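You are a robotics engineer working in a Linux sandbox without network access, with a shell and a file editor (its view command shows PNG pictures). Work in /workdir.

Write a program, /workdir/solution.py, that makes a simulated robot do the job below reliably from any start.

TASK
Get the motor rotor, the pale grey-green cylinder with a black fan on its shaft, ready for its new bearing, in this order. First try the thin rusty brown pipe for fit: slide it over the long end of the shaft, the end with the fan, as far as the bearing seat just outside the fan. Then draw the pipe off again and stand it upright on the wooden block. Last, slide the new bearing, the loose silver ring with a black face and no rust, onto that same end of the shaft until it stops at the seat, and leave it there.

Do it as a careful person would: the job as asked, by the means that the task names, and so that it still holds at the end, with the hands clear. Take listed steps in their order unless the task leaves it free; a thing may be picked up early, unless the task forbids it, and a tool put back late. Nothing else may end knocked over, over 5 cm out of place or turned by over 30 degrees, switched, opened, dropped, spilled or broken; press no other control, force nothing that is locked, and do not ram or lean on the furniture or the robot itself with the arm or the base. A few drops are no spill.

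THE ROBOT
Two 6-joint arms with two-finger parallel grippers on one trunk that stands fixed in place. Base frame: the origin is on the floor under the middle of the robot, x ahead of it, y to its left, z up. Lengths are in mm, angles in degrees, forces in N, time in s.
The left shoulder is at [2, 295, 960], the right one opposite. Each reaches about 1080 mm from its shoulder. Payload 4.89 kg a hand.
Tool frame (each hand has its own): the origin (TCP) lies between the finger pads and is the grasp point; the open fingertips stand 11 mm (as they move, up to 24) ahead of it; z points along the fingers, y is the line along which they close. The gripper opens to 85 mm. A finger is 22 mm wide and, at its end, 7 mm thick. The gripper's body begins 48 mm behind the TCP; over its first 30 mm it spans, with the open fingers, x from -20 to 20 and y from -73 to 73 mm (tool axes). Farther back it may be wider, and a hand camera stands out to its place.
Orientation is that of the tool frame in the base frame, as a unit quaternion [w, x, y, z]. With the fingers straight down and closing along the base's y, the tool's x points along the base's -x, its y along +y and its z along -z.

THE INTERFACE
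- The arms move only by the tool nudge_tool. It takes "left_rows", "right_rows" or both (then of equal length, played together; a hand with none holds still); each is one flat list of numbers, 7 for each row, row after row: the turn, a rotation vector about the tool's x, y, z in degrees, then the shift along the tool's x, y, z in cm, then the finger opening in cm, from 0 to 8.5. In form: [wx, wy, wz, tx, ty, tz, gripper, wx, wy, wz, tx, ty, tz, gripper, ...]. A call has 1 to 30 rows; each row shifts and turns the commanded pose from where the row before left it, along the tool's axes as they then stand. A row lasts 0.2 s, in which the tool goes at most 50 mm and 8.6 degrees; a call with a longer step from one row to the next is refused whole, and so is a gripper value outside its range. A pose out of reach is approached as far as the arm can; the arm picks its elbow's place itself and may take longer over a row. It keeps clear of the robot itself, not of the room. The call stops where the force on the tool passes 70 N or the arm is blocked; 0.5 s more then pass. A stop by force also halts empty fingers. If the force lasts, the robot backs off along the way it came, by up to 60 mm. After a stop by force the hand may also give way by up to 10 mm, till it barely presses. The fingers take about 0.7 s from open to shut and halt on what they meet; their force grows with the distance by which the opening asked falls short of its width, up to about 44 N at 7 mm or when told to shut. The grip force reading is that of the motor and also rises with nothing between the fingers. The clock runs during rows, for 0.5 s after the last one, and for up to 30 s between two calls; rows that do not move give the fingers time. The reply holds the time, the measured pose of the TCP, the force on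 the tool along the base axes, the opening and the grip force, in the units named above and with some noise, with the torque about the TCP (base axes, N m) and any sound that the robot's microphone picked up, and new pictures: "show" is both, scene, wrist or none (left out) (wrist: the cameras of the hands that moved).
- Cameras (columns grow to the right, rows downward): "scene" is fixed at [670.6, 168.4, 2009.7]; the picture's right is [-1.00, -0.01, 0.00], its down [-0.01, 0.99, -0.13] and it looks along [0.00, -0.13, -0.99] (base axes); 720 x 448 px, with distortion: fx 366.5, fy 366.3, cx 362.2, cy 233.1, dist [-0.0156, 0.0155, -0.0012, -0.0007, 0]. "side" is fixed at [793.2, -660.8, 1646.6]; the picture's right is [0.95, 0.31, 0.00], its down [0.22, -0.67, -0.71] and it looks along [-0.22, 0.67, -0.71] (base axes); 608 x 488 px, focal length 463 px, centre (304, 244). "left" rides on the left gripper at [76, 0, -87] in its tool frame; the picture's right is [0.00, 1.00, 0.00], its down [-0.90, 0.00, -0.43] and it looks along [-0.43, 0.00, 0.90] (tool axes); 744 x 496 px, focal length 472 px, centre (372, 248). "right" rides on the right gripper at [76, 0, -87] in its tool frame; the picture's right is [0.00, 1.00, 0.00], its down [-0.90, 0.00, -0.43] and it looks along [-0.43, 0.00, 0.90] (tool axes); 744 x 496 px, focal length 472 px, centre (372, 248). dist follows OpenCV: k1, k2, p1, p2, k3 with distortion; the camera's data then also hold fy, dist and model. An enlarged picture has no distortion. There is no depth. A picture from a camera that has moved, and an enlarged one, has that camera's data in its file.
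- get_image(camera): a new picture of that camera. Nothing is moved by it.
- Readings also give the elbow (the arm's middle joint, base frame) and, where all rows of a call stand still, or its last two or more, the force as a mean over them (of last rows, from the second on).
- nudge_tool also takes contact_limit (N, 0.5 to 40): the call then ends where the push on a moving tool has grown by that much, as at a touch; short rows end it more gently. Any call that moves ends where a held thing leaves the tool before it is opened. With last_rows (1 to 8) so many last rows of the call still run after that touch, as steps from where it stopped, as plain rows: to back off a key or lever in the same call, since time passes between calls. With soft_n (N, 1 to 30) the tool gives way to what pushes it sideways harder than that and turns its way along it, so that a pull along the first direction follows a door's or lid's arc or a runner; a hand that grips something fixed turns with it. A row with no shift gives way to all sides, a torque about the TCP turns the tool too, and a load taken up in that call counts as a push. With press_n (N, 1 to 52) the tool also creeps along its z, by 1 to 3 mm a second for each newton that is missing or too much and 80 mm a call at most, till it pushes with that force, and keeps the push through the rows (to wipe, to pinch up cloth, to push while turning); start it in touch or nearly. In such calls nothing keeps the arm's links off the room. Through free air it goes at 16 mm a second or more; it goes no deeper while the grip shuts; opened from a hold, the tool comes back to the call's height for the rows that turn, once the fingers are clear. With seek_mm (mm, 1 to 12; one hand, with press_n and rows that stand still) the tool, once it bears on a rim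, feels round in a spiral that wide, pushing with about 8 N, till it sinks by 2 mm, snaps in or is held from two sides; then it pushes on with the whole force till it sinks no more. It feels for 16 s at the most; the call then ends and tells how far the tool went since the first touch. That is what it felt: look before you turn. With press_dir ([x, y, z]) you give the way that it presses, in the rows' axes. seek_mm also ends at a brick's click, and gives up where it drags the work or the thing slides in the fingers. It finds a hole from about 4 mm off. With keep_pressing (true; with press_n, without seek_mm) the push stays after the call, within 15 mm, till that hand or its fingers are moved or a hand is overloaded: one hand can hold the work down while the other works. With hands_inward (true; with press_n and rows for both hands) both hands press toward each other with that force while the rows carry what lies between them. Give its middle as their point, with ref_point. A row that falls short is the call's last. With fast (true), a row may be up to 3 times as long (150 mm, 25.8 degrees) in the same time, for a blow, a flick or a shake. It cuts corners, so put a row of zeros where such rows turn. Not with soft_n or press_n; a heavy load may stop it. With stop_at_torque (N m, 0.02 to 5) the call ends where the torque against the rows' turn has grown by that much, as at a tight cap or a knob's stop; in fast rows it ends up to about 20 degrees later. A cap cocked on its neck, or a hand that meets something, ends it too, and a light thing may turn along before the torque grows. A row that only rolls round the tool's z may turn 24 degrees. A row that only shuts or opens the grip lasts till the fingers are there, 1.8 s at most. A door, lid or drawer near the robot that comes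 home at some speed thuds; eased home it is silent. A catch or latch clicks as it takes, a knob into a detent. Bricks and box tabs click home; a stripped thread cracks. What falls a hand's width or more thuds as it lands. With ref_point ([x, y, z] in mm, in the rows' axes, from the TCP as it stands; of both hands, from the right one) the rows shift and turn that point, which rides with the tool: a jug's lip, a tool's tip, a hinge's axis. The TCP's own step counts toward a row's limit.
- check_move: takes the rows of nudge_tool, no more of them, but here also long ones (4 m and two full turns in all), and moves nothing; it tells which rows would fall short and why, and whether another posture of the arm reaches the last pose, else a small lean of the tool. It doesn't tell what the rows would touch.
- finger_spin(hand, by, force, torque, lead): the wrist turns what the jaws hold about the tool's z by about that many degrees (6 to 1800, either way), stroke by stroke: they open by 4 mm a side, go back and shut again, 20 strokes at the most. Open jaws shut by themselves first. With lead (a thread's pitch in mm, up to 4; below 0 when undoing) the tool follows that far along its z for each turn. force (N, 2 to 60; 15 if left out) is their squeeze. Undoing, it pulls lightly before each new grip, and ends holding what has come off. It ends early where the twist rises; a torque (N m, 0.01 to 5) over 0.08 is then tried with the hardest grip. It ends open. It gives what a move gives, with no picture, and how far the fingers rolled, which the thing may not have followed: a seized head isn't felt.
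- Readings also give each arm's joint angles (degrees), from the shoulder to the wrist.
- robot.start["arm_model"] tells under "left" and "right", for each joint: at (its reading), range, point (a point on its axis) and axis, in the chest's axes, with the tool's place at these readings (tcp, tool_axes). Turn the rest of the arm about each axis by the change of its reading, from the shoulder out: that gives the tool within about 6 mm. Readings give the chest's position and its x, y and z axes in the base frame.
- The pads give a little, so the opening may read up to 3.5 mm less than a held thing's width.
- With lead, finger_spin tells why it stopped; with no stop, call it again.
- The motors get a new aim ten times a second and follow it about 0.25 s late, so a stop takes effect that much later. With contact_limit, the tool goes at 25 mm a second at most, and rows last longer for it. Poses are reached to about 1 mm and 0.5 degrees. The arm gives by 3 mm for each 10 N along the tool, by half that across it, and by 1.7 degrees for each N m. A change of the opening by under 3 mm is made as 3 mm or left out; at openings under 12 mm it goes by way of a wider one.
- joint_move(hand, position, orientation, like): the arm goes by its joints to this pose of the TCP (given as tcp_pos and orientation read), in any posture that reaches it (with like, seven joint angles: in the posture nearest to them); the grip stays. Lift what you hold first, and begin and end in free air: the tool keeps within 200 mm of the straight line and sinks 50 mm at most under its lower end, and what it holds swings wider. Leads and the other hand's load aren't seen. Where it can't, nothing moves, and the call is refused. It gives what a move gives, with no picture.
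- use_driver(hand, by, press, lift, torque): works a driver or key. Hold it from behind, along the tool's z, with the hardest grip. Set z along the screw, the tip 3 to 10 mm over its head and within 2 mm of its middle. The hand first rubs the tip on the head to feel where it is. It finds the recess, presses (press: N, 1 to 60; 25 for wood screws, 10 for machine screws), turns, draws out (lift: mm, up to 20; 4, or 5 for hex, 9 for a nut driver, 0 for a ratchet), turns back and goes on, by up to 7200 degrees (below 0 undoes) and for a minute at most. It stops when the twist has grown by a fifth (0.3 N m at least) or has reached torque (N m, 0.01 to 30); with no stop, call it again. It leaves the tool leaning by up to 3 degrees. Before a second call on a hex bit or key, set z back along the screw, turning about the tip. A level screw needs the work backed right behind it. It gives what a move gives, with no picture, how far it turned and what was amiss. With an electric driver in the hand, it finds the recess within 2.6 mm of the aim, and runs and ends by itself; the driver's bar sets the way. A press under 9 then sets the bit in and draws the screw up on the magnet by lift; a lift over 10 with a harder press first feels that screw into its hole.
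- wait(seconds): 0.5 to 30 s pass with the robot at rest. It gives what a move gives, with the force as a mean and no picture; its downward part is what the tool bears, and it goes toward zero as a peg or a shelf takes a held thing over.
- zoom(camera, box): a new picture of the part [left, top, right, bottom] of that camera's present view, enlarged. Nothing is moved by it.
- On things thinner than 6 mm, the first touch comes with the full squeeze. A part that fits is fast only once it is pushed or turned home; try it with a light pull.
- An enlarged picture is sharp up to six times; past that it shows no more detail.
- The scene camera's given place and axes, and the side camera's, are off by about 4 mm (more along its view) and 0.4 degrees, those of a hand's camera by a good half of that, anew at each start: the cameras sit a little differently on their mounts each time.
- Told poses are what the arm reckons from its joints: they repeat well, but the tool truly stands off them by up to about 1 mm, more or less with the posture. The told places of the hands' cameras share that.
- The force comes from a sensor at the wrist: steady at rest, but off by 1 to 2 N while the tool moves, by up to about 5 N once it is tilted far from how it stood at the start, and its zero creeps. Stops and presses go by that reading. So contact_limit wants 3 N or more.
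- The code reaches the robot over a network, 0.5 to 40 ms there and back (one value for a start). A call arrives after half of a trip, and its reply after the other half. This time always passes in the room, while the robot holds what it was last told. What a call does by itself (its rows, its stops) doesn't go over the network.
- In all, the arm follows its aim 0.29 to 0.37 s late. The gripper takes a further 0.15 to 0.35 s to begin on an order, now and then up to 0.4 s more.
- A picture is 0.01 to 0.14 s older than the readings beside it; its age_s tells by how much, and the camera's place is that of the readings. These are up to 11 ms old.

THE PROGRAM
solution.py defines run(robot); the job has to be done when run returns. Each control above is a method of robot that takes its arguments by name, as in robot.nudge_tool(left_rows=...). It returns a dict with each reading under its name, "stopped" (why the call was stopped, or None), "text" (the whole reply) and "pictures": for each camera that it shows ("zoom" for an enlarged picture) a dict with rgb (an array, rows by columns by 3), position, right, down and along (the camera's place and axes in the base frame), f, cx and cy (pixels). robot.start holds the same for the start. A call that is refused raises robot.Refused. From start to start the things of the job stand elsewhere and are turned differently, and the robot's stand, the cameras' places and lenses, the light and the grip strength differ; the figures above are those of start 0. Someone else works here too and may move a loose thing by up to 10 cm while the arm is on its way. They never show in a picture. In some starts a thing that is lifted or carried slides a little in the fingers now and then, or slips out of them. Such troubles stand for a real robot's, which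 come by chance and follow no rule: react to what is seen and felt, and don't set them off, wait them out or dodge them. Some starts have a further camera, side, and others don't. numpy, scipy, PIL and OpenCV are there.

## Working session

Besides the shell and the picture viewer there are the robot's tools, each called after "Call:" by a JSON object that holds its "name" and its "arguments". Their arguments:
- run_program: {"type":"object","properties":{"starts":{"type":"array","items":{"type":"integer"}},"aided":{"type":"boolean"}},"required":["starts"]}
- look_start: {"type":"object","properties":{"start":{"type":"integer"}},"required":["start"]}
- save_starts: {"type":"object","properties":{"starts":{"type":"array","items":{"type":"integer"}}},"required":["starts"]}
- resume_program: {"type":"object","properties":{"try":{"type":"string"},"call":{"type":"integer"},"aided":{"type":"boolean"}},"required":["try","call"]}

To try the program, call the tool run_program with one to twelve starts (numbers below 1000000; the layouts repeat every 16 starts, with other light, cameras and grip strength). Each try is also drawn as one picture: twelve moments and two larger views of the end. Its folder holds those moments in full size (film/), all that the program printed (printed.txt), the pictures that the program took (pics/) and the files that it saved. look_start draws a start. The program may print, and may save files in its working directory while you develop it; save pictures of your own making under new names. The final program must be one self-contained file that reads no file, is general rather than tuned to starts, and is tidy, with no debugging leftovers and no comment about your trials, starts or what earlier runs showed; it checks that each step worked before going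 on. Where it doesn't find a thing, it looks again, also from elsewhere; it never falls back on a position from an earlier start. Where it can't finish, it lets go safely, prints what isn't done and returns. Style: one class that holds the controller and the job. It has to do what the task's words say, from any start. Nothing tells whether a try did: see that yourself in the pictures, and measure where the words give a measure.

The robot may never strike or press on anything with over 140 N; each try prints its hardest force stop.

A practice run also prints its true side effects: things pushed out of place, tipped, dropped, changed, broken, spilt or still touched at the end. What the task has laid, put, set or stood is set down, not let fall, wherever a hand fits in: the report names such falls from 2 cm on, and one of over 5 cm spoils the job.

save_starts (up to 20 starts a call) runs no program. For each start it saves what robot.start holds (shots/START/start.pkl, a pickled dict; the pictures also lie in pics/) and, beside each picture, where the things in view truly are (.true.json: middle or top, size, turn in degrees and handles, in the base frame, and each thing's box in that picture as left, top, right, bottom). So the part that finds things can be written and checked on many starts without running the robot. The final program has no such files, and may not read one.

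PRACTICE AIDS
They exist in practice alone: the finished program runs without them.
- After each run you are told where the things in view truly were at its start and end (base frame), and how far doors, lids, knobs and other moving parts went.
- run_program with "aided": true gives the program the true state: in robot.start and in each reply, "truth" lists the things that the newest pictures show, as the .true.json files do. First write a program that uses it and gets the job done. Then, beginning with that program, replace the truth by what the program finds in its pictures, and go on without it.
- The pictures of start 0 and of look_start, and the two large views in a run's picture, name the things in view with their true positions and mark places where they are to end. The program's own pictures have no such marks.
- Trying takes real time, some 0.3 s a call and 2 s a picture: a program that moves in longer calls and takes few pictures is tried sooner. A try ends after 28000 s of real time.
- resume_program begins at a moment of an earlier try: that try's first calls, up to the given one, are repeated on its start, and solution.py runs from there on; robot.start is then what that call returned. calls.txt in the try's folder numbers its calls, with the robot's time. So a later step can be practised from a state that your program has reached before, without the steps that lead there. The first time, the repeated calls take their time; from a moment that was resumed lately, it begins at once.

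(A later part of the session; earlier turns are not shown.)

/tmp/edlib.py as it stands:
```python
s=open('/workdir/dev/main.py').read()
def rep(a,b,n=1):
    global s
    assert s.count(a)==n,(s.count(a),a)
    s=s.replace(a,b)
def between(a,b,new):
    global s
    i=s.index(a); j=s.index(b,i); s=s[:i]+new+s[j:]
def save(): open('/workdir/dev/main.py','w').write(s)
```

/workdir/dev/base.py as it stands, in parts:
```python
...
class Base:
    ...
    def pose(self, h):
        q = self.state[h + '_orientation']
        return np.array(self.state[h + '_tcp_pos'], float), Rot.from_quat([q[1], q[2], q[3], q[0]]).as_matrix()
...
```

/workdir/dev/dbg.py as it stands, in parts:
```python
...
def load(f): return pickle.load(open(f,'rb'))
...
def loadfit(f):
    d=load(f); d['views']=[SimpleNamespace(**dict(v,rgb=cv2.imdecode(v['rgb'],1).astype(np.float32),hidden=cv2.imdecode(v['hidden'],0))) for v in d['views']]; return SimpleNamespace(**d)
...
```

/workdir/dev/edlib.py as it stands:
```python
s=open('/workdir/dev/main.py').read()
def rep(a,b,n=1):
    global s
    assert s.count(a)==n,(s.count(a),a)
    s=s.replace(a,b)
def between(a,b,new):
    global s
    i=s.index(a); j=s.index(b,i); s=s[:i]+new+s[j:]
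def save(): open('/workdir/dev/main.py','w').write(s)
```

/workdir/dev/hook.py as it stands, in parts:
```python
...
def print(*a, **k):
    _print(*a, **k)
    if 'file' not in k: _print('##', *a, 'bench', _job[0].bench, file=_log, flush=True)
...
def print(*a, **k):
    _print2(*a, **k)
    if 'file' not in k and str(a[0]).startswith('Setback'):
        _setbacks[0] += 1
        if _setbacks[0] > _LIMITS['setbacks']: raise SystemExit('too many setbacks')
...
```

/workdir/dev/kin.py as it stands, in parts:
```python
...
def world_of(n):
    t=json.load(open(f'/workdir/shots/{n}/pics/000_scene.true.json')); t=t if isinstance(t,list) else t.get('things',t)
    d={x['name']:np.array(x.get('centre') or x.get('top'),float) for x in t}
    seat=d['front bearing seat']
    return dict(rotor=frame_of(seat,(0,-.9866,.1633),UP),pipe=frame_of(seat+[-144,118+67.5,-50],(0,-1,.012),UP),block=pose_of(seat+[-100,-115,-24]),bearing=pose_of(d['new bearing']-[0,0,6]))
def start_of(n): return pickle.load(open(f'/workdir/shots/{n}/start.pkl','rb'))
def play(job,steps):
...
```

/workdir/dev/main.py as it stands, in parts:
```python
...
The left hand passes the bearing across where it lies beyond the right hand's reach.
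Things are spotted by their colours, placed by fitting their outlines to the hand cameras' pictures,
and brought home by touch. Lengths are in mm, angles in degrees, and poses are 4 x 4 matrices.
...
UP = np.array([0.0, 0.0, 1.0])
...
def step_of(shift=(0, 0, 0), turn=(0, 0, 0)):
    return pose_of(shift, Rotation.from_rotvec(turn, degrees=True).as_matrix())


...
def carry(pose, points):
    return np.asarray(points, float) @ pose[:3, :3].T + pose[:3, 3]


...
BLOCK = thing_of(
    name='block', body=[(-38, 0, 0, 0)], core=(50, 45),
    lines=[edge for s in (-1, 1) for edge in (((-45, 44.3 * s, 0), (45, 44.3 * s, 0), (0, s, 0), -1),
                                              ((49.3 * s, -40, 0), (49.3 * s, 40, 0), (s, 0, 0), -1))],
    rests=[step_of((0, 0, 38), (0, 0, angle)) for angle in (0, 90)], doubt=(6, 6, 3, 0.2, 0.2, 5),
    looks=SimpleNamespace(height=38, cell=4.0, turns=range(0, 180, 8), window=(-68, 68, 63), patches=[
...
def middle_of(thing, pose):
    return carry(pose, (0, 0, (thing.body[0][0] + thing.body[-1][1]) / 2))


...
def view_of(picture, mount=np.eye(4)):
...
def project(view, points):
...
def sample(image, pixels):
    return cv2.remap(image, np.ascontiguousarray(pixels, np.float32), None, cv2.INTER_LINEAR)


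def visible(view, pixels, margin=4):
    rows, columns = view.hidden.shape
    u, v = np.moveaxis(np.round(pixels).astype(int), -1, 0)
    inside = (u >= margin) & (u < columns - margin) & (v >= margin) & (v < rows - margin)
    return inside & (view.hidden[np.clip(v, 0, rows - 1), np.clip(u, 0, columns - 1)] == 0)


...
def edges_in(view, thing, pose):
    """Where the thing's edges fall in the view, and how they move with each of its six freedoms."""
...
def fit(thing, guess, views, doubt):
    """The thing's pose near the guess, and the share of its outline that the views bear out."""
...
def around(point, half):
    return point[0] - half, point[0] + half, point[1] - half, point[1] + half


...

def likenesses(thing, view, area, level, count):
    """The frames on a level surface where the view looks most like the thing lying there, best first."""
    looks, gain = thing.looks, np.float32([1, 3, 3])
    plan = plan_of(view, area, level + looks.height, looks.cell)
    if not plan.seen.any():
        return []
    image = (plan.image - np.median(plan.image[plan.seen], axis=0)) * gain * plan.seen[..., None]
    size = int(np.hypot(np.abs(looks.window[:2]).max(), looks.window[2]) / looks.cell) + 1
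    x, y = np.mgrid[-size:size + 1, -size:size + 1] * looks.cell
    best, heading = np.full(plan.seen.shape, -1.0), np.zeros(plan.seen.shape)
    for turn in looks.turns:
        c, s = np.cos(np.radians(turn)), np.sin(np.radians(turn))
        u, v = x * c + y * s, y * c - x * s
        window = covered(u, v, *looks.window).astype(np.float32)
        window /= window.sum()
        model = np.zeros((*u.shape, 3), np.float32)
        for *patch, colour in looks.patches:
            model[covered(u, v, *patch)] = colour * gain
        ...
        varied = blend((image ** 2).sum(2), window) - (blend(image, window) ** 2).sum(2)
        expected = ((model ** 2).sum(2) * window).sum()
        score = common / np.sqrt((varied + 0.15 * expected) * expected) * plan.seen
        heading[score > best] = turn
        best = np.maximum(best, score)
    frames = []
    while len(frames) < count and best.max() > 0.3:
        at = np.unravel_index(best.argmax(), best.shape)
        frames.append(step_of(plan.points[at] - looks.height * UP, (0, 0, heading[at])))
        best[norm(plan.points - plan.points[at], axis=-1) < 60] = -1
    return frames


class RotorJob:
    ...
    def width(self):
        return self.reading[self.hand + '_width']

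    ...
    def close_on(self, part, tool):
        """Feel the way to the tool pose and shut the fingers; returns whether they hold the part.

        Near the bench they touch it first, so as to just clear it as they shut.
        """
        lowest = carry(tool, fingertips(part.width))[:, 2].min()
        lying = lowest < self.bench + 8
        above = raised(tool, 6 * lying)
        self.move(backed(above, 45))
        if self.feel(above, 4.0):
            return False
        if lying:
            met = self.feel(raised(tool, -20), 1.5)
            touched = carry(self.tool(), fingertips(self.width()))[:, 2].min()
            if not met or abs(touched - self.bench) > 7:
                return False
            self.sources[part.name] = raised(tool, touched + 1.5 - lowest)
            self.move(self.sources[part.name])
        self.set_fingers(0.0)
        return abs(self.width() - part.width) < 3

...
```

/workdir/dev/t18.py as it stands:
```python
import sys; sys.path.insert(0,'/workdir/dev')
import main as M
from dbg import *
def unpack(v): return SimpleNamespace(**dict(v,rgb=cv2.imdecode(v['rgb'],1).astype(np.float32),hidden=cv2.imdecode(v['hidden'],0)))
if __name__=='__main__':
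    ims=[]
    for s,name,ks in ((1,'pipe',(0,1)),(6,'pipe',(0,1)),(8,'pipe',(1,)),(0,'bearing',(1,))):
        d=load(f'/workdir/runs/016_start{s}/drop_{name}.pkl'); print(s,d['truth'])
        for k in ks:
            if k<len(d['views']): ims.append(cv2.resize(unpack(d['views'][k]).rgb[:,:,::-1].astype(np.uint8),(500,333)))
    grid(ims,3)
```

View /tmp/m.png

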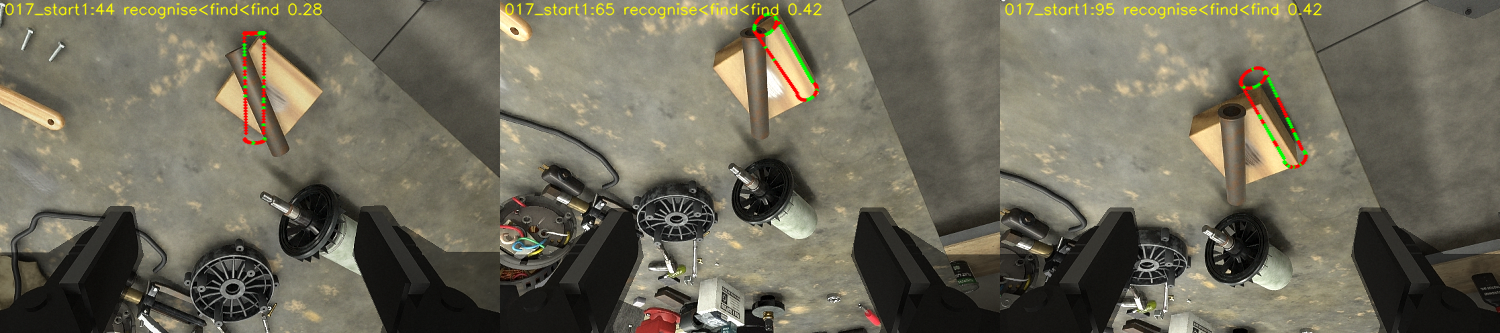

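```bash
cd /workdir; cat > dev/t22.py <<'E'
# collect first-look views of recognise, with the best fit as label
import sys,re; sys.path.insert(0,'/workdir/dev')
from dbg import *
out=[]
for run in sorted(glob.glob('/workdir/runs/01[5-9]_start*')):
    groups=[]; cur=None
    for l in open(run+'/log.txt'):
        m=re.match(r'  fit(\d+) (\w+) recognise\S* s=(\S+)',l)
        if l.startswith('  like'): cur=[]; groups.append(cur)
        elif m and cur is not None: cur.append((int(m[1]),m[2],float(m[3])))
        elif not m: cur=None
    for g in groups:
        if g and g[0][1] in ('pipe','bearing'):
            best=max(g,key=lambda x:x[2]); out.append((run,g[0][1],g[0][0],best[0],best[2]))
pickle.dump(out,open('/tmp/views.pkl','wb'))
for name in ('pipe','bearing'): print(name,len([o for o in out if o[1]==name]),np.histogram([o[4] for o in out if o[1]==name],np.arange(0,1.01,0.1))[0])
E
python3 dev/t22.py; cat > dev/t23.py <<'E'
import sys; sys.path.insert(0,'/workdir/dev')
import main as M
from dbg import *
V=[o for o in load('/tmp/views.pkl') if o[1]=='pipe' and o[4]>=0.5]
for run,name,first,best,s in V:
    d=loadfit(f'{run}/fit{best:03d}.pkl'); v=loadfit(f'{run}/fit{first:03d}.pkl').views[0]
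    eye=M.carry(np.linalg.inv(d.pose),v.pose[:3,3]); a=np.arctan2(eye[1],eye[0])
    pts=np.array([[[12*np.cos(a+k),12*np.sin(a+k),z] for k in np.linspace(-1,1,7)] for z in np.linspace(5,130,25)])
    px=M.project(v,M.carry(d.pose,pts)); ok=M.visible(v,px)
    L=np.log(M.sample(v.rgb,px)[ok]+12).mean(0)-np.median(np.log(v.rgb[v.hidden==0]+12),0)
    e=M.edges_in(d.views[0],M.PIPE,d.pose)
    print(run[-11:],best,s,M.middle_of(M.PIPE,d.pose).round(),'%.2f'%d.pose[2,2],'col %.2f %.3f %.3f'%(L.mean(),L[0]-L[1],L[1]-L[2]))
E
OMP_NUM_THREADS=1 python3 dev/t23.py | sort -k3,3n | awk '{$1=$1};1' | awk 'NR<=45 || NR%5==0'
```

```text
pipe 123 [ 3  0  6  5 10 15 11 23 42  8]
bearing 71 [18  0  9  4  0  0  1  1 15 23]
/017_start3 60 0.5 [ 861. -322. 952.] 0.13 col -0.38 0.061 0.026
/017_start1 150 0.51 [555. 418. 871.] 0.01 col -0.62 0.152 0.428
/016_start8 20 0.52 [ 748. -121. 877.] 0.01 col -0.42 0.099 0.065
/017_start1 337 0.52 [ 697. -263. 898.] 0.39 col -0.06 0.131 0.160
/017_start1 272 0.54 [554. 478. 871.] 0.01 col -0.49 0.139 0.441
/017_start1 131 0.55 [553. 448. 871.] 0.01 col -0.60 0.156 0.514
/017_start1 139 0.55 [553. 418. 871.] 0.01 col -0.63 0.161 0.524
/017_start1 196 0.56 [553. 411. 871.] 0.01 col -0.63 0.164 0.525
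/017_start1 216 0.56 [553. 413. 870.] 0.01 col -0.61 0.157 0.532
/017_start1 242 0.56 [555. 387. 868.] -0.02 col -0.56 0.157 0.494
/017_start1 260 0.56 [510. 714. 869.] 0.01 col -0.49 0.003 0.009
/017_start1 288 0.57 [554. 398. 868.] -0.03 col -0.47 0.146 0.482
/017_start1 303 0.58 [553. 367. 871.] 0.01 col -0.60 0.158 0.506
/017_start8 29 0.59 [ 759. -370. 899.] -0.20 col 0.35 0.104 0.169
/017_start1 119 0.6 [554. 502. 872.] 0.01 col -0.52 0.148 0.481
/017_start1 173 0.62 [553. 502. 872.] 0.01 col -0.54 0.144 0.474
/017_start1 207 0.63 [556. 448. 860.] -0.08 col -0.87 -0.085 0.114
/017_start1 181 0.64 [553. 440. 871.] 0.01 col -0.58 0.156 0.506
/017_start5 127 0.65 [835. -80. 873.] 0.01 col -0.56 0.093 0.062
/016_start4 20 0.66 [ 691. -121. 873.] 0.01 col -0.29 0.081 0.042
/017_start1 155 0.66 [568. 492. 871.] 0.01 col -0.54 0.076 0.109
/017_start1 299 0.66 [557. 383. 859.] -0.12 col -0.60 0.158 0.500
/017_start8 143 0.66 [ 902. -340. 892.] -0.36 col -0.37 0.119 0.076
/017_start5 158 0.68 [834. -80. 873.] 0.02 col -0.62 0.099 0.055
/017_start6 74 0.68 [ 844. -312. 920.] 0.01 col -0.37 0.115 0.084
/017_start2 54 0.69 [650. -58. 870.] 0.01 col -0.36 0.100 0.054
/017_start5 185 0.71 [835. -80. 872.] 0.01 col -0.60 0.092 0.055
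/017_start5 24 0.71 [746. -15. 872.] 0.01 col -0.46 0.099 0.058
/016_start5 23 0.72 [746. -15. 872.] 0.01 col -0.41 0.099 0.060
/017_start5 254 0.72 [833. -80. 875.] 0.07 col -0.62 0.094 0.063
/017_start5 51 0.72 [784. -72. 873.] 0.01 col -0.46 0.100 0.066
015_start14 62 0.72 [ 789. -146. 872.] 0.01 col -0.55 0.090 0.057
/017_start1 228 0.73 [558. 454. 857.] -0.10 col -0.90 -0.082 0.125
/017_start3 65 0.73 [ 926. -291. 873.] 0.01 col -0.40 0.105 0.063
/017_start6 59 0.73 [ 844. -312. 919.] -0.02 col -0.36 0.119 0.076
/017_start5 85 0.74 [792. -86. 873.] 0.01 col -0.51 0.099 0.066
/017_start0 87 0.75 [ 711. -130. 872.] 0.01 col -0.36 0.091 0.057
/017_start2 86 0.75 [ 811. -318. 872.] 0.01 col -0.41 0.121 0.069
/017_start5 216 0.75 [833. -81. 876.] 0.05 col -0.65 0.100 0.059
/017_start3 28 0.77 [696. -66. 872.] 0.01 col -0.37 0.092 0.066
/017_start4 263 0.77 [ 823. -353. 872.] 0.01 col -0.34 0.117 0.070
/016_start7 22 0.78 [648. -67. 872.] 0.01 col -0.34 0.098 0.054
/017_start0 57 0.79 [695. -66. 872.] 0.01 col -0.37 0.108 0.057
/017_start8 70 0.79 [ 775. -167. 872.] 0.01 col -0.42 0.103 0.060
015_start11 22 0.79 [696. -67. 871.] 0.01 col -0.35 0.104 0.057
/017_start8 110 0.8 [ 897. -337. 900.] -0.28 col -0.35 0.111 0.063
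/015_start9 19 0.81 [696. -67. 872.] 0.01 col -0.34 0.103 0.056
015_start14 147 0.81 [ 788. -147. 873.] 0.02 col -0.62 0.090 0.058
/017_start4 22 0.82 [ 695. -119. 872.] 0.01 col -0.34 0.105 0.060
/017_start4 196 0.83 [ 823. -354. 871.] 0.02 col -0.43 0.115 0.071
015_start12 22 0.84 [ 696. -118. 872.] 0.01 col -0.34 0.107 0.050
/017_start8 40 0.85 [ 748. -117. 872.] 0.01 col -0.34 0.104 0.067
/017_start4 239 0.86 [ 823. -354. 871.] 0.02 col -0.39 0.111 0.071
/017_start0 122 0.89 [713. -25. 872.] 0.01 col -0.31 0.085 0.052
015_start13 90 0.93 [ 730. -301. 966.] 1.00 col -0.23 0.163 0.206
```

```bash
cd /workdir; cat > /tmp/ed.py <<'E'
import sys; sys.path.insert(0,'/workdir/dev')
from edlib import *
rep('''* gain * plan.seen[..., None]
''','''* gain * plan.seen[..., None]
    if thing is not BLOCK:
        image[image[..., 2] > 0.5] = 0  # yellow wood is mere ground to all the rest
''')
rep("return abs(self.width() - part.width) < 3","return -3 < self.width() - part.width < 6")
save()
E
python3 /tmp/ed.py; cat > dev/t24.py <<'E'
import sys,inspect; sys.path.insert(0,'/workdir/dev')
import main as M
from dbg import *
from t18 import unpack
src=inspect.getsource(M.likenesses).replace("frames.append(step_of(plan.points[at] - looks.height * UP, (0, 0, heading[at])))","frames.append((step_of(plan.points[at] - looks.height * UP, (0, 0, heading[at])),best[at]))")
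def variant(a=None,b=None):
    g=dict(vars(M)); exec(src.replace(a,b) if a else src,g); return g['likenesses']
cases=[]
for run,name,first,best,s in load('/tmp/views.pkl'):
    if name!='pipe': continue
    v=loadfit(f'{run}/fit{first:03d}.pkl').views[0]; d=loadfit(f'{run}/fit{best:03d}.pkl'); c=M.middle_of(M.PIPE,d.pose)
    if run.endswith('017_start1') and 44<=first<340: c=np.array([702,-302,910.]); 
    elif s<0.66 or abs(d.pose[2,2])>0.8: continue
    cases.append((run[-11:]+':%d'%first,v,c))
for f in sorted(glob.glob('/workdir/runs/016_start*/drop_pipe.pkl')):
    d=load(f)
    if d['truth'] and d['truth'][0]['centre'][2]>800:
        c=np.array(d['truth'][0]['centre']); cases.append(('scene'+f[23:26],unpack(d['scene']),c)); cases.append(('drop'+f[23:26],unpack(d['views'][1]),c))
for n in range(0,56,3):
    st=load(f'/workdir/shots/{n}/start.pkl'); import kin; w=kin.world_of(n); M.plan_of=kin._plan
    cases.append((f'shot{n}',M.view_of(st['pictures']['scene']),M.middle_of(M.PIPE,w['pipe'])))
if __name__=='__main__':
  fs=[variant("> 0.5] = 0","> 99] = 0"),variant(),variant("> 0.5] = 0","> 0.7] = 0")]
  for tag,v,c in cases:
    px=M.project(v,c); vis=M.visible(v,px[None])[0]; row=[]
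    ray=c-v.pose[:3,3]; g=c+ray*(872-c[2])/ray[2]
    area=M.REACH if tag[:2] in('sc','sh') else M.around(v.pose[:3,3]+v.pose[:3,2]*330,260)
    for f in fs:
        r=f(M.PIPE,v,area,860,3); t=[s for p,s in r if np.linalg.norm(p[:2,3]-g[:2])<20]; o=[s for p,s in r if np.linalg.norm(p[:2,3]-g[:2])>=20]
        row.append((max(t,default=0),max(o,default=0)))
    if (vis and min(a-b for a,b in row)<0.1) or (not vis and max(b for a,b in row)>0.45): print(tag,'' if vis else 'absent',' | '.join('%.2f %.2f'%x for x in row))
  print(len(cases))
E
cd dev; OMP_NUM_THREADS=1 timeout 550 python3 t24.py
```

```text
015_start11:18  0.57 0.54 | 0.57 0.34 | 0.57 0.34
015_start12:18  0.57 0.59 | 0.55 0.32 | 0.57 0.32
015_start13:18  0.57 0.57 | 0.56 0.34 | 0.57 0.34
015_start14:56  0.31 0.34 | 0.31 0.34 | 0.31 0.34
015_start14:85  0.33 0.34 | 0.35 0.34 | 0.33 0.34
015_start14:114  0.33 0.34 | 0.35 0.34 | 0.33 0.34
015_start14:143  0.33 0.34 | 0.34 0.34 | 0.33 0.34
015_start14:172  0.33 0.34 | 0.35 0.34 | 0.33 0.34
015_start14:201  0.33 0.34 | 0.34 0.34 | 0.33 0.34
015_start14:230  0.33 0.34 | 0.35 0.34 | 0.33 0.34
015_start15:18  0.56 0.55 | 0.55 0.34 | 0.56 0.34
/015_start9:18  0.56 0.51 | 0.55 0.33 | 0.56 0.33
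/016_start0:18  0.56 0.54 | 0.56 0.33 | 0.56 0.33
/016_start1:19  0.55 0.59 | 0.54 0.34 | 0.55 0.34
016_start11:18  0.57 0.55 | 0.57 0.34 | 0.57 0.34
016_start15:18  0.56 0.58 | 0.55 0.34 | 0.56 0.34
/016_start2:18  0.56 0.54 | 0.55 0.34 | 0.56 0.34
/016_start7:18  0.56 0.58 | 0.55 0.34 | 0.56 0.34
/016_start8:22  0.56 0.55 | 0.55 0.33 | 0.56 0.33
/017_start0:150  0.45 0.38 | 0.45 0.38 | 0.45 0.38
/017_start1:44  0.00 0.32 | 0.30 0.00 | 0.00 0.31
/017_start1:53  0.00 0.46 | 0.00 0.00 | 0.00 0.30
/017_start1:85  0.00 0.54 | 0.00 0.32 | 0.00 0.31
/017_start1:119 absent 0.00 0.46 | 0.00 0.45 | 0.00 0.47
/017_start1:126 absent 0.00 0.45 | 0.00 0.37 | 0.00 0.41
/017_start1:155 absent 0.00 0.50 | 0.00 0.31 | 0.00 0.49
/017_start1:173 absent 0.00 0.46 | 0.00 0.45 | 0.00 0.47
/017_start1:181 absent 0.00 0.45 | 0.00 0.45 | 0.00 0.46
/017_start1:238 absent 0.00 0.45 | 0.00 0.38 | 0.00 0.42
/017_start1:271 absent 0.00 0.45 | 0.00 0.45 | 0.00 0.53
/017_start1:281 absent 0.00 0.46 | 0.00 0.46 | 0.00 0.46
/017_start1:331 absent 0.00 0.46 | 0.00 0.35 | 0.00 0.35
/017_start1:346  0.38 0.31 | 0.31 0.00 | 0.36 0.00
/017_start4:180  0.56 0.46 | 0.51 0.00 | 0.56 0.30
/017_start4:221  0.54 0.48 | 0.52 0.00 | 0.54 0.00
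/017_start4:303  0.55 0.47 | 0.52 0.00 | 0.55 0.31
/017_start5:82  0.51 0.60 | 0.50 0.38 | 0.51 0.44
/017_start5:151  0.41 0.32 | 0.40 0.32 | 0.41 0.32
/017_start5:181  0.37 0.33 | 0.37 0.33 | 0.37 0.33
/017_start5:241  0.51 0.44 | 0.49 0.32 | 0.51 0.33
/017_start6:55  0.49 0.34 | 0.38 0.34 | 0.48 0.34
/017_start6:70  0.48 0.34 | 0.39 0.34 | 0.47 0.34
/017_start8:158  0.42 0.39 | 0.50 0.34 | 0.41 0.33
/017_start8:177  0.59 0.53 | 0.56 0.00 | 0.59 0.30
scene0/d  0.54 0.45 | 0.54 0.37 | 0.54 0.37
scene1/d  0.00 0.45 | 0.55 0.37 | 0.00 0.41
drop1/d  0.00 0.44 | 0.60 0.30 | 0.43 0.30
scene15/  0.50 0.42 | 0.50 0.42 | 0.50 0.42
scene16/  0.49 0.51 | 0.49 0.33 | 0.49 0.33
drop5/d  0.54 0.49 | 0.54 0.37 | 0.54 0.37
scene6/d  0.50 0.44 | 0.53 0.44 | 0.51 0.44
drop6/d  0.32 0.42 | 0.47 0.31 | 0.46 0.31
scene8/d  0.41 0.54 | 0.43 0.33 | 0.41 0.34
drop8/d  0.39 0.31 | 0.41 0.37 | 0.41 0.00
shot0  0.58 0.49 | 0.58 0.37 | 0.58 0.37
shot18  0.56 0.48 | 0.56 0.38 | 0.56 0.38
shot24  0.54 0.58 | 0.54 0.34 | 0.54 0.36
shot45  0.54 0.52 | 0.54 0.35 | 0.54 0.35
138
```

```bash
cd /workdir; wc -l dev/main.py; sed -n 1,420p dev/main.py
```

```text
1151 dev/main.py
"""Get a motor rotor ready for its new bearing.

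The right hand tries the pipe on the shaft, stands it on the block and slides the bearing up to its seat.
The left hand passes the bearing across where it lies beyond the right hand's reach.
Things are spotted by their colours, placed by fitting their outlines to the hand cameras' pictures,
and brought home by touch. Lengths are in mm, angles in degrees, and poses are 4 x 4 matrices.
"""
from itertools import product
from types import SimpleNamespace

import cv2
import numpy as np
from numpy.linalg import inv, norm
from scipy.spatial.distance import cdist
from scipy.spatial.transform import Rotation

UP = np.array([0.0, 0.0, 1.0])


# Poses

def unit(vector):
    return np.asarray(vector, float) / norm(vector)


def pose_of(origin, axes=np.eye(3)):
    pose = np.eye(4)
    pose[:3, :3], pose[:3, 3] = axes, origin
    return pose


def step_of(shift=(0, 0, 0), turn=(0, 0, 0)):
    return pose_of(shift, Rotation.from_rotvec(turn, degrees=True).as_matrix())


def frame_of(origin, z, y):
    z = unit(z)
    x = unit(np.cross(y, z))
    return pose_of(origin, np.column_stack([x, np.cross(z, x), z]))


def carry(pose, points):
    return np.asarray(points, float) @ pose[:3, :3].T + pose[:3, 3]


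def raised(pose, height):
    return pose_of(height * UP) @ pose


def backed(tool, distance):
    return tool @ pose_of([0, 0, -distance])


def rolled(pose, step=15):
    """The pose turned about its own z axis, all the way round."""
    return [pose @ step_of(turn=(0, 0, angle)) for angle in np.arange(0, 360, step)]


def difference(start, end):
    """The shift and the turn from one pose to another, in the axes of the first."""
    step = inv(start) @ end
    return step[:3, 3], Rotation.from_matrix(step[:3, :3]).as_rotvec(degrees=True)


def line(start, end, stride):
    shift, turn = difference(start, end)
    count = int(max(norm(shift) / stride, norm(turn) / 8.0)) + 1
    return [start @ step_of(shift * k / count, turn * k / count) for k in range(1, count + 1)]


def corners(xs, ys, zs):
    return np.array([[x, y, z] for x in xs for y in ys for z in zs], float)


# The things of the job, each in a frame of its own with z along its axis.
#   body: the tubes it is made of (from z, to z, bore's radius, radius), round a core of this half length and width
#   sides, rims, lines: the edges that show, each with the way the brightness steps outward (0: either)
#   rough: how far its edges may seem off, being bevelled or worn
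#   rests: the poses it may lie in, from a frame on the bench whose x runs along the thing
#   props: how far the block may lift and pitch that frame
#   looks: its colours from above, as patches (from x, to x, half width, colour) within a window
#   doubt: how far a first guess of its pose may be off, along and about its own axes
#   grips: its poses in the tool frame when held, its y pointing to the hand; the first one is fit for the shaft
#   pinches: further grips, good only for dragging it
#   play: how far it may have slid in the fingers between two looks
#   perch: how high over the shaft's axis it is held so that the camera sees both

def thing_of(body=(), core=(0, 0), sides=(), rims=(), lines=(), rough=0.12, props=(), **more):
    return SimpleNamespace(body=body, core=core, sides=sides, rims=rims, lines=lines, rough=rough, props=props, **more)


def grip_of(tilt, station, depth):
    """The fingers are tilted so far from the thing's axis and point at this station of it, so deep ahead."""
    c, s = np.cos(np.radians(tilt)), np.sin(np.radians(tilt))
    return frame_of((0, 0, depth), (s, 0, -c), (-c, 0, -s)) @ pose_of((0, 0, -station))


ROTOR = thing_of(
    name='rotor',
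    body=[(-233, -205, 0, 6.0), (-205, -180.5, 0, 11.0), (-180.5, -65, 0, 34.0), (-65, -31, 0, 12.0),
          (-52, -37, 43, 54.0), (-37, -31.5, 43, 55.0), (-31, -12, 0, 10.7), (-12, 0, 0, 8.5), (0, 4.5, 0, 8.7),
          (4.5, 31, 0, 7.4), (31, 46.6, 0, 5.0)],
    sides=[(-172, -80, 34.1, -1), (-36.5, -32, 54.9, 0), (-29, -13.5, 10.8, 0), (-11, -0.5, 8.55, 0), (1, 4, 8.7, 0),
           (5.5, 29.5, 7.45, 0), (35, 45.5, 5.2, 0)],
    rims=[(-180.5, 33.8, -1), (-69.6, 33.9, 0), (-36.8, 54.9, 0), (-31.2, 54.9, 1), (-12, 8.5, -1), (0.1, 8.6, 0),
          (4.5, 7.55, 0), (46.6, 4.85, 0)],
    rests=[step_of((-100, 0, 0), (0, 0, angle)) @ frame_of((100, 0, 62), (0.9866, 0, 0.1633), UP)
           for angle in range(-12, 13, 6)], doubt=(7, 3, 8, 0.3, 3.5, 0),
    looks=SimpleNamespace(height=50, cell=4.0, turns=range(0, 360, 8), window=(-215, 55, 68), patches=[
        (-184, -72, 34, (0.75, -0.05, 0.0)), (-58, -28, 54, (-1.2, 0.0, -0.1)), (-15, 35, 8, (0.3, 0.0, 0.0))]))
END_FOR_END = (np.eye(4), step_of((0, 0, 135), (0, 180, 0)))
PIPE = thing_of(
    name='pipe', body=[(0, 131, 8.7, 12.0), (131, 135, 8.7, 13.7)],
    sides=[(1, 126, 12.0, 0)], rims=[(0, 12.0, 0), (135, 13.7, 0), (135, 8.7, 1)],
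    rests=[frame_of((-67.5 * way, 0, 12), (way, 0, 0.012), UP) for way in (1, -1)],
    props=[(38, 0), (23, 20), (23, -20)], doubt=(5, 3, 5, 0.6, 4, 0),
    looks=SimpleNamespace(height=12, cell=2.5, turns=range(0, 180, 5), window=(-105, 105, 26), patches=[
        (-105, 105, 12, (0.15, -0.08, -0.05)), (-67.5, 67.5, 12, (-0.3, 0.15, 0.1))]),
    grips=[grip_of(60, 65.7, 19.6) @ end for end in END_FOR_END],
    pinches=[grip_of(75, station, 17.3) @ end for station in (70, 95, 115, 130) for end in END_FOR_END],
    width=24.0, play=(0.5, 2, 2, 2, 0.3, 0), perch=-12.0)
BEARING = thing_of(
    name='bearing', rough=0.22, body=[(0, 12, 8.5, 19.9)],
    sides=[(1, 11, 20.0, 0)], rims=[(11.8, 19.55, 0), (11.8, 17.1, 1), (11.8, 11.6, -1), (11.8, 8.65, 1)],
    rests=[np.eye(4)], props=[(38, 0)], doubt=(3, 3, 2.5, 0.5, 0.5, 0),
    looks=SimpleNamespace(height=12, cell=1.25, turns=(0,), window=(0, 0, 26), patches=[
        (0, 0, 20, (0.5, 0.0, 0.0)), (0, 0, 16.6, (-0.5, 0.0, 0.0)),
        (0, 0, 11.6, (0.6, 0.0, 0.0)), (0, 0, 8.5, (-0.4, 0.0, 0.0))]),
    grips=[grip_of(38, 19.3, 9.0)], pinches=[grip_of(tilt, 5, 19.0) for tilt in (15, -15, -35)],
    width=40.0, play=(0.5, 2, 1.5, 0, 0, 0), perch=38.0)
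BLOCK = thing_of(
    name='block', body=[(-38, 0, 0, 0)], core=(50, 45),
    lines=[edge for s in (-1, 1) for edge in (((-45, 44.3 * s, 0), (45, 44.3 * s, 0), (0, s, 0), -1),
                                              ((49.3 * s, -40, 0), (49.3 * s, 40, 0), (s, 0, 0), -1))],
    rests=[step_of((0, 0, 38), (0, 0, angle)) for angle in (0, 90)], doubt=(6, 6, 3, 0.2, 0.2, 5),
    looks=SimpleNamespace(height=38, cell=4.0, turns=range(0, 180, 8), window=(-68, 68, 63), patches=[
        (-50, 50, 45, (0.7, 0.2, 0.3))]))
THINGS = (ROTOR, PIPE, BEARING, BLOCK)

# Stations along the shaft, from the seat outward: the shoulder behind the seat, the step up from the thread,
# the tip, and free air.
SHOULDER, STEP, TIP, CLEAR = -12.0, 32.0, 46.6, 60.0
SHAFT_END = corners((-14, 14), (-14, 14), (-30, TIP))


def gap_to(thing, pose, points):
    """The distance of each point from the thing's body."""
    local = carry(inv(pose), points)
    z0, z1, _, radius = np.array(thing.body).T[..., None]
    across = norm(np.maximum(np.abs(local[:, :2]) - thing.core, 0), axis=1) - radius
    along = np.maximum(z0 - local[:, 2], local[:, 2] - z1)
    return np.hypot(np.maximum(across, 0), np.maximum(along, 0)).min(0)


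def balls_of(thing, pose):
    """Rows of centre and radius that fill the thing's body."""
    return np.array([(*carry(pose, (0, 0, z)), radius) for z0, z1, _, radius in thing.body
                     for z in np.arange(z0 + 2, z1, 15)])


def extent_of(thing):
    return np.vstack([corners(*np.outer(np.add(thing.core, radius), (-1, 1)), (z0, z1))
                      for z0, z1, _, radius in thing.body])


def middle_of(thing, pose):
    return carry(pose, (0, 0, (thing.body[0][0] + thing.body[-1][1]) / 2))


# The robot

CAMERA = frame_of((75.7, 0.0, -86.4), (-0.4305, 0, 0.9026), (-0.9026, 0, -0.4305))
DOWNWARD = frame_of((0, 0, 0), -UP, (0, 1, 0))
PARK = {'left': pose_of((420, 480, 1240)) @ DOWNWARD, 'right': pose_of((420, -480, 1240)) @ DOWNWARD}
REACH = (450, 1150, -650, 650)
WIDE_OPEN, ASTRIDE, LEEWAY = 85.0, 28.0, 14.0  # finger openings, and how much wider they are than a part
OPEN_FINGERS = thing_of(lines=[edge for s in (-1, 1) for edge in (
    ((-10.4, 42.45 * s, -12), (-10.4, 42.45 * s, 5), (-1, 0, 0), 1),
    ((-6, 42.45 * s, 11.2), (6, 42.45 * s, 11.2), (0, 0, 1), 1),
    ((10.5, 49.7 * s, -24), (10.5, 49.7 * s, 6), (0, s, 0), 0),
    ((10.5, 44.5 * s, -25.2), (10.5, 48.7 * s, -25.2), (0, 0, -1), 0),
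    ((9.5, 44 * s, 10.5), (9.5, 48.7 * s, 10.5), (1, 0, 1), 1))])


def hands_for(point):
    return ['left', 'right'] if point[1] > 170 else ['right', 'left']


def fingertip(width):
    """How far the fingertips stand ahead of the TCP at this opening."""
    return -32.0 + np.sqrt(57.0 ** 2 - (width / 2 - 5.0) ** 2)


def fingertips(width):
    return corners((-11, 11), (-width / 2 - 7, width / 2 + 7), (fingertip(width),))


def hand_balls(width, tool):
    """Rows of centre and radius that cover the hand and its camera."""
    balls = [(*corner, 0) for corner in fingertips(width)]
    for s in (-1, 1):
        balls += [(0, s * (width / 2 + 4), fingertip(width) - 14, 11), (0, s * (width / 2 + 12), -15, 15),
                  (0, s * (width / 2 + 14), -42, 19), (0, 35 * s, -65, 25), (-52, 15 * s, -88, 22)]
    balls += [(0, 0, -z, 45) for z in (90, 130, 170, 210)] + [(50, 0, -108, 20), (80, 0, -98, 25)]
    return np.c_[carry(tool, np.array(balls)[:, :3]), np.array(balls)[:, 3]]


def arm_of(start, hand):
    model, chest = start['arm_model'][hand], np.array(start['chest position'])
    moving = norm(model['axis'], axis=1) > 0.5
    limits = np.array(model['range'])[moving] + [8, -8]
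    limits[2, 0], limits[4] = 20, (20, 160)  # away from the stretched elbow and the flat wrist
    return SimpleNamespace(
        moving=moving, at=np.array(model['at'])[moving], limits=limits,
        points=np.array(model['point'])[moving] + chest, axes=[unit(axis) for axis in np.array(model['axis'])[moving]],
        tool=frame_of(model['tcp'] + chest, model['tool_axes'][2], model['tool_axes'][1]))


def forward(arm, joints):
    """The tool's pose, and the place and axis of every joint, at these joint angles."""
    pose, points, axes = np.eye(4), [], []
    for point, axis, angle in zip(arm.points, arm.axes, np.radians(joints - arm.at)):
        points.append(carry(pose, point))
        axes.append(pose[:3, :3] @ axis)
        turn = cv2.Rodrigues(axis * angle)[0]
        pose = pose @ pose_of(point - turn @ point, turn)
    return pose @ arm.tool, np.array(points), np.array(axes)


def inverse(arm, tool, joints, slack=0.0):
    """Joint angles, sought from the given ones, that reach the pose with ease, or None."""
    limits = arm.limits + [-slack, slack]
    for _ in range(60):
        pose, points, axes = forward(arm, joints)
        turn = Rotation.from_matrix(tool[:3, :3] @ pose[:3, :3].T).as_rotvec()
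        error = np.r_[(tool - pose)[:3, 3] / 300, turn]
        if norm(error) < 1e-4:
            return joints if abs(joints[5]) < limits[5, 1] else None
        slope = np.vstack([np.cross(axes, pose[:3, 3] - points).T / 300, axes.T])
        change = np.degrees(slope.T @ np.linalg.solve(slope @ slope.T + 1e-3 * np.eye(6), error))
        joints = joints + change * min(1.0, 20.0 / np.abs(change).max())
        joints = np.r_[np.clip(joints[:5], *limits[:5].T), (joints[5] + 180) % 360 - 180]
    return None


# Pictures

def view_of(picture, mount=np.eye(4)):
    axes = Rotation.from_matrix(np.column_stack([picture[key] for key in ('right', 'down', 'along')])).as_matrix()
    dist = picture.get('dist')
    return SimpleNamespace(
        pose=pose_of(picture['position'], axes) @ mount, rgb=np.asarray(picture['rgb'], np.float32),
        focal=np.array([picture['f'], picture.get('fy') or picture['f']]),
        centre=np.array([picture['cx'], picture['cy']]) - 0.5,
        dist=np.zeros(5) if dist is None else np.asarray(dist, float),
        hidden=np.zeros(picture['rgb'].shape[:2], np.uint8))


def project(view, points):
    local = carry(inv(view.pose), points)
    x, y = np.moveaxis(np.clip(local[..., :2] / np.maximum(local[..., 2:], 1.0), -2.5, 2.5), -1, 0)
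    k1, k2, p1, p2, k3 = view.dist
    r2 = np.minimum(x * x + y * y, 2.0)
    gain = 1 + r2 * (k1 + r2 * (k2 + r2 * k3))
    bent = np.stack([x * gain + 2 * p1 * x * y + p2 * (r2 + 2 * x * x),
                     y * gain + 2 * p2 * x * y + p1 * (r2 + 2 * y * y)], -1)
    return bent * view.focal + view.centre


def sample(image, pixels):
    return cv2.remap(image, np.ascontiguousarray(pixels, np.float32), None, cv2.INTER_LINEAR)


def visible(view, pixels, margin=4):
    rows, columns = view.hidden.shape
    u, v = np.moveaxis(np.round(pixels).astype(int), -1, 0)
    inside = (u >= margin) & (u < columns - margin) & (v >= margin) & (v < rows - margin)
    return inside & (view.hidden[np.clip(v, 0, rows - 1), np.clip(u, 0, columns - 1)] == 0)


def hide(view, points):
    """Mark the convex hull of the points as hiding what lies behind it."""
    hull = cv2.convexHull(project(view, points).astype(np.int32))
    cv2.fillConvexPoly(view.hidden, hull, 1)
    cv2.polylines(view.hidden, [hull], True, 1, 6)


def hide_fingers(view, tool, width):
    tip, half = fingertip(width), width / 2
    for s in (-1, 1):
        hide(view, carry(tool, corners((-11, 11), (s * half, s * (half + 8)), (tip - 45, tip))))
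        hide(view, carry(tool, np.vstack([corners((-8, 8), (s * (half + 12),), (tip - 8,)),
                                          corners((-14, 14), (s * (half + 3), s * (half + 20)), (tip - 40,))])))
        hide(view, carry(tool, corners((-14, 18), (s * (half - 1), s * (half + 45)), (tip - 75, tip - 33))))


def without(view, thing, pose):
    """A copy of the view in which the thing at this pose hides what lies behind it."""
    view = SimpleNamespace(**{**vars(view), 'hidden': view.hidden.copy()})
    angles = np.linspace(0, 2 * np.pi, 24)
    for z0, z1, _, radius in thing.body:
        hide(view, carry(pose, [(radius * np.cos(a), radius * np.sin(a), z) for a in angles for z in (z0, z1)]))
    return view


def outline(thing, eye):
    """The edge points seen from the eye: rows of place, tangent, outward direction and brightness step."""
    rows = []
    heading, distance = np.arctan2(eye[1], eye[0]), np.hypot(eye[0], eye[1])
    for z0, z1, radius, sign in thing.sides:
        for side in (-1, 1) if distance > 1.2 * radius else ():
            angle = heading + side * np.arccos(radius / distance)
            c, s = np.cos(angle), np.sin(angle)
            rows += [[radius * c, radius * s, z, 0, 0, 1, c, s, 0, sign]
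                     for z in np.linspace(z0, z1, int(3 * np.sqrt(z1 - z0)))]
    for z, radius, sign in thing.rims:
        angles = np.linspace(0, 2 * np.pi, int(11 * np.sqrt(radius)), endpoint=False)
        rows += [[radius * c, radius * s, z, -s, c, 0, c, s, 0, sign] for c, s in zip(np.cos(angles), np.sin(angles))]
    if rows:
        places = np.array(rows)[:, :3]
        rays = (eye - places) / norm(eye - places, axis=1, keepdims=True)
        path = places[:, None] + rays[:, None] * np.geomspace(1.0, 250.0, 60)[:, None]
        across, along = np.hypot(path[..., 0], path[..., 1]), path[..., 2]
        blocked = np.any([(along > z0) & (along < z1) & (across < radius - 0.35) & (across >= bore)
                          for z0, z1, bore, radius in thing.body], axis=(0, 2))
        rows = [row for row, behind in zip(rows, blocked) if not behind]
    for start, end, outward, sign in thing.lines:
        rows += [[*place, *unit(np.subtract(end, start)), *outward, sign] for place in np.linspace(start, end, 20)]
    return np.reshape(rows, (-1, 10))


def edges_in(view, thing, pose):
    """Where the thing's edges fall in the view, and how they move with each of its six freedoms."""
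    rows = outline(thing, carry(inv(pose), view.pose[:3, 3]))
    rows = rows[visible(view, project(view, carry(pose, rows[:, :3])))]
    places = carry(pose, rows[:, :3])
    pixels = project(view, places)
    tangent, outward = (project(view, carry(pose, rows[:, :3] + 0.1 * rows[:, k:k + 3])) - pixels for k in (3, 6))
    normal = tangent[:, ::-1] * [1, -1] / (norm(tangent, axis=1, keepdims=True) + 1e-9)
    normal *= np.where((normal * outward).sum(1, keepdims=True) < 0, -1, 1)
    slope = np.stack([project(view, carry(pose @ step_of(d[:3], d[3:]), rows[:, :3])) - pixels
                      for d in 0.01 * np.eye(6)], -1) / 0.01
    noise = np.hypot(0.5, thing.rough * view.focal[0] / norm(places - view.pose[:3, 3], axis=1))
    return SimpleNamespace(pixels=pixels, normal=normal, slope=slope, sign=rows[:, 9], noise=noise)


def edge_field(view, blur):
    """For each pixel, the direction of its edge without and with the sign of the step."""
    image = cv2.GaussianBlur(np.log(view.rgb + 20), (0, 0), blur)
    gx, gy = (cv2.Sobel(image, cv2.CV_32F, *order) * (blur / 8) for order in ((1, 0), (0, 1)))
    power = (gx * gx + gy * gy).mean(2) + 0.06 ** 2
    return np.dstack([(gx * gx - gy * gy).mean(2) / power, 2 * (gx * gy).mean(2) / power,
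                      gx.mean(2) / np.sqrt(power), gy.mean(2) / np.sqrt(power)])


def search(thing, pose, views, doubt):
    """The pose within the doubt whose outline lies best on the views' edges, by a narrowing random search."""
    random = np.random.default_rng(0)
    mean, cover = np.zeros(6), np.diag(doubt ** 2)
    for _ in range(8):
        trials = random.multivariate_normal(np.zeros(6), cover, 1500)
        score, count = np.zeros(len(trials)), 0
        for view in views:
            edges = edges_in(view, thing, pose @ step_of(mean[:3], mean[3:]))
            if len(edges.pixels) < 5:
                continue
            pixels = edges.pixels + np.einsum('nij,tj->tni', edges.slope, trials, optimize=True)
            blur = np.clip(0.22 * np.median(pixels.std(0)), 1.0, 6.0)
            (nx, ny), sign = edges.normal.T, edges.sign
            weights = np.column_stack([(sign == 0) * (nx * nx - ny * ny), (sign == 0) * 2 * nx * ny,
                                       sign * nx, sign * ny])
            score += sample(edge_field(view, blur), pixels).reshape(len(trials), -1) @ weights.ravel()
            count += len(nx)
        score -= 0.003 * max(count, 1) * (((mean + trials) / (doubt + 1e-3)) ** 2).sum(1)
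        best = trials[np.argsort(-score)[:30]]
        mean, cover = mean + best[:5].mean(0), np.cov(best.T) + 0.05 * cover
    return pose @ step_of(mean[:3], mean[3:])


def edge_offsets(view, edges, reach):
    """How far off each edge point the nearest edge of the picture lies, and its contrast."""
    across = np.arange(-12, 12.5, 0.5)
    normal, sign = edges.normal[:, None], edges.sign[:, None]
    rungs = edges.pixels[:, None] + across[:, None] * normal
    profile = np.mean([sample(view.rgb, rungs + along * normal[..., ::-1] * [1, -1]) for along in range(-2, 3)], 0)
    profile = cv2.GaussianBlur(profile, (9, 1), 1.5)
    rise = np.gradient(profile, 0.5, axis=1)
    strength = np.where(sign == 0, np.sqrt((rise ** 2).mean(2)), sign * rise.mean(2))
    contrast = np.maximum(strength, 0) / (profile.mean(2) + 20)
    contrast = contrast / (contrast + 0.04)
    contrast *= (strength >= np.roll(strength, 1, 1)) & (strength > np.roll(strength, -1, 1))
    merit = contrast * np.exp(-0.5 * (across / reach[:, None]) ** 2)
    at, index = merit[:, 1:-1].argmax(1) + 1, np.arange(len(merit))
    before, top, after = (strength[index, at + k] for k in (-1, 0, 1))
    offset = across[at] + np.clip(0.25 * (after - before) / np.maximum(2 * top - before - after, 1e-6), -0.5, 0.5)
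    return offset, contrast[index, at]


def fit(thing, guess, views, doubt):
    """The thing's pose near the guess, and the share of its outline that the views bear out."""
    doubt = np.asarray(doubt, float)
    pose = search(thing, guess, views, doubt)
    stiffness = 1 / (doubt + 1e-3) ** 2
    for width in (3.0, 2.2, 1.6, 1.2, 1.0, 1.0):
        matrix, pull, matched = np.diag(stiffness), -stiffness * np.concatenate(difference(guess, pose)), []
        for view in views:
            edges = edges_in(view, thing, pose)
            if len(edges.pixels) < 5:
                continue
            offset, contrast = edge_offsets(view, edges, 1.5 * width * edges.noise)
            weight = 0.2 * (contrast / edges.noise / (1 + (offset / (width * edges.noise)) ** 2)) ** 2
            slope = np.einsum('ni,nij->nj', edges.normal, edges.slope)
            matrix += slope.T @ (weight[:, None] * slope)
            pull += slope.T @ (weight * offset)
            matched += list((contrast > 0.3) & (np.abs(offset) < 1.5 * edges.noise))
        step = np.linalg.solve(matrix, pull)
        pose = pose @ step_of(step[:3], step[3:])
    return pose, sum(matched) / (len(matched) + 10)
```

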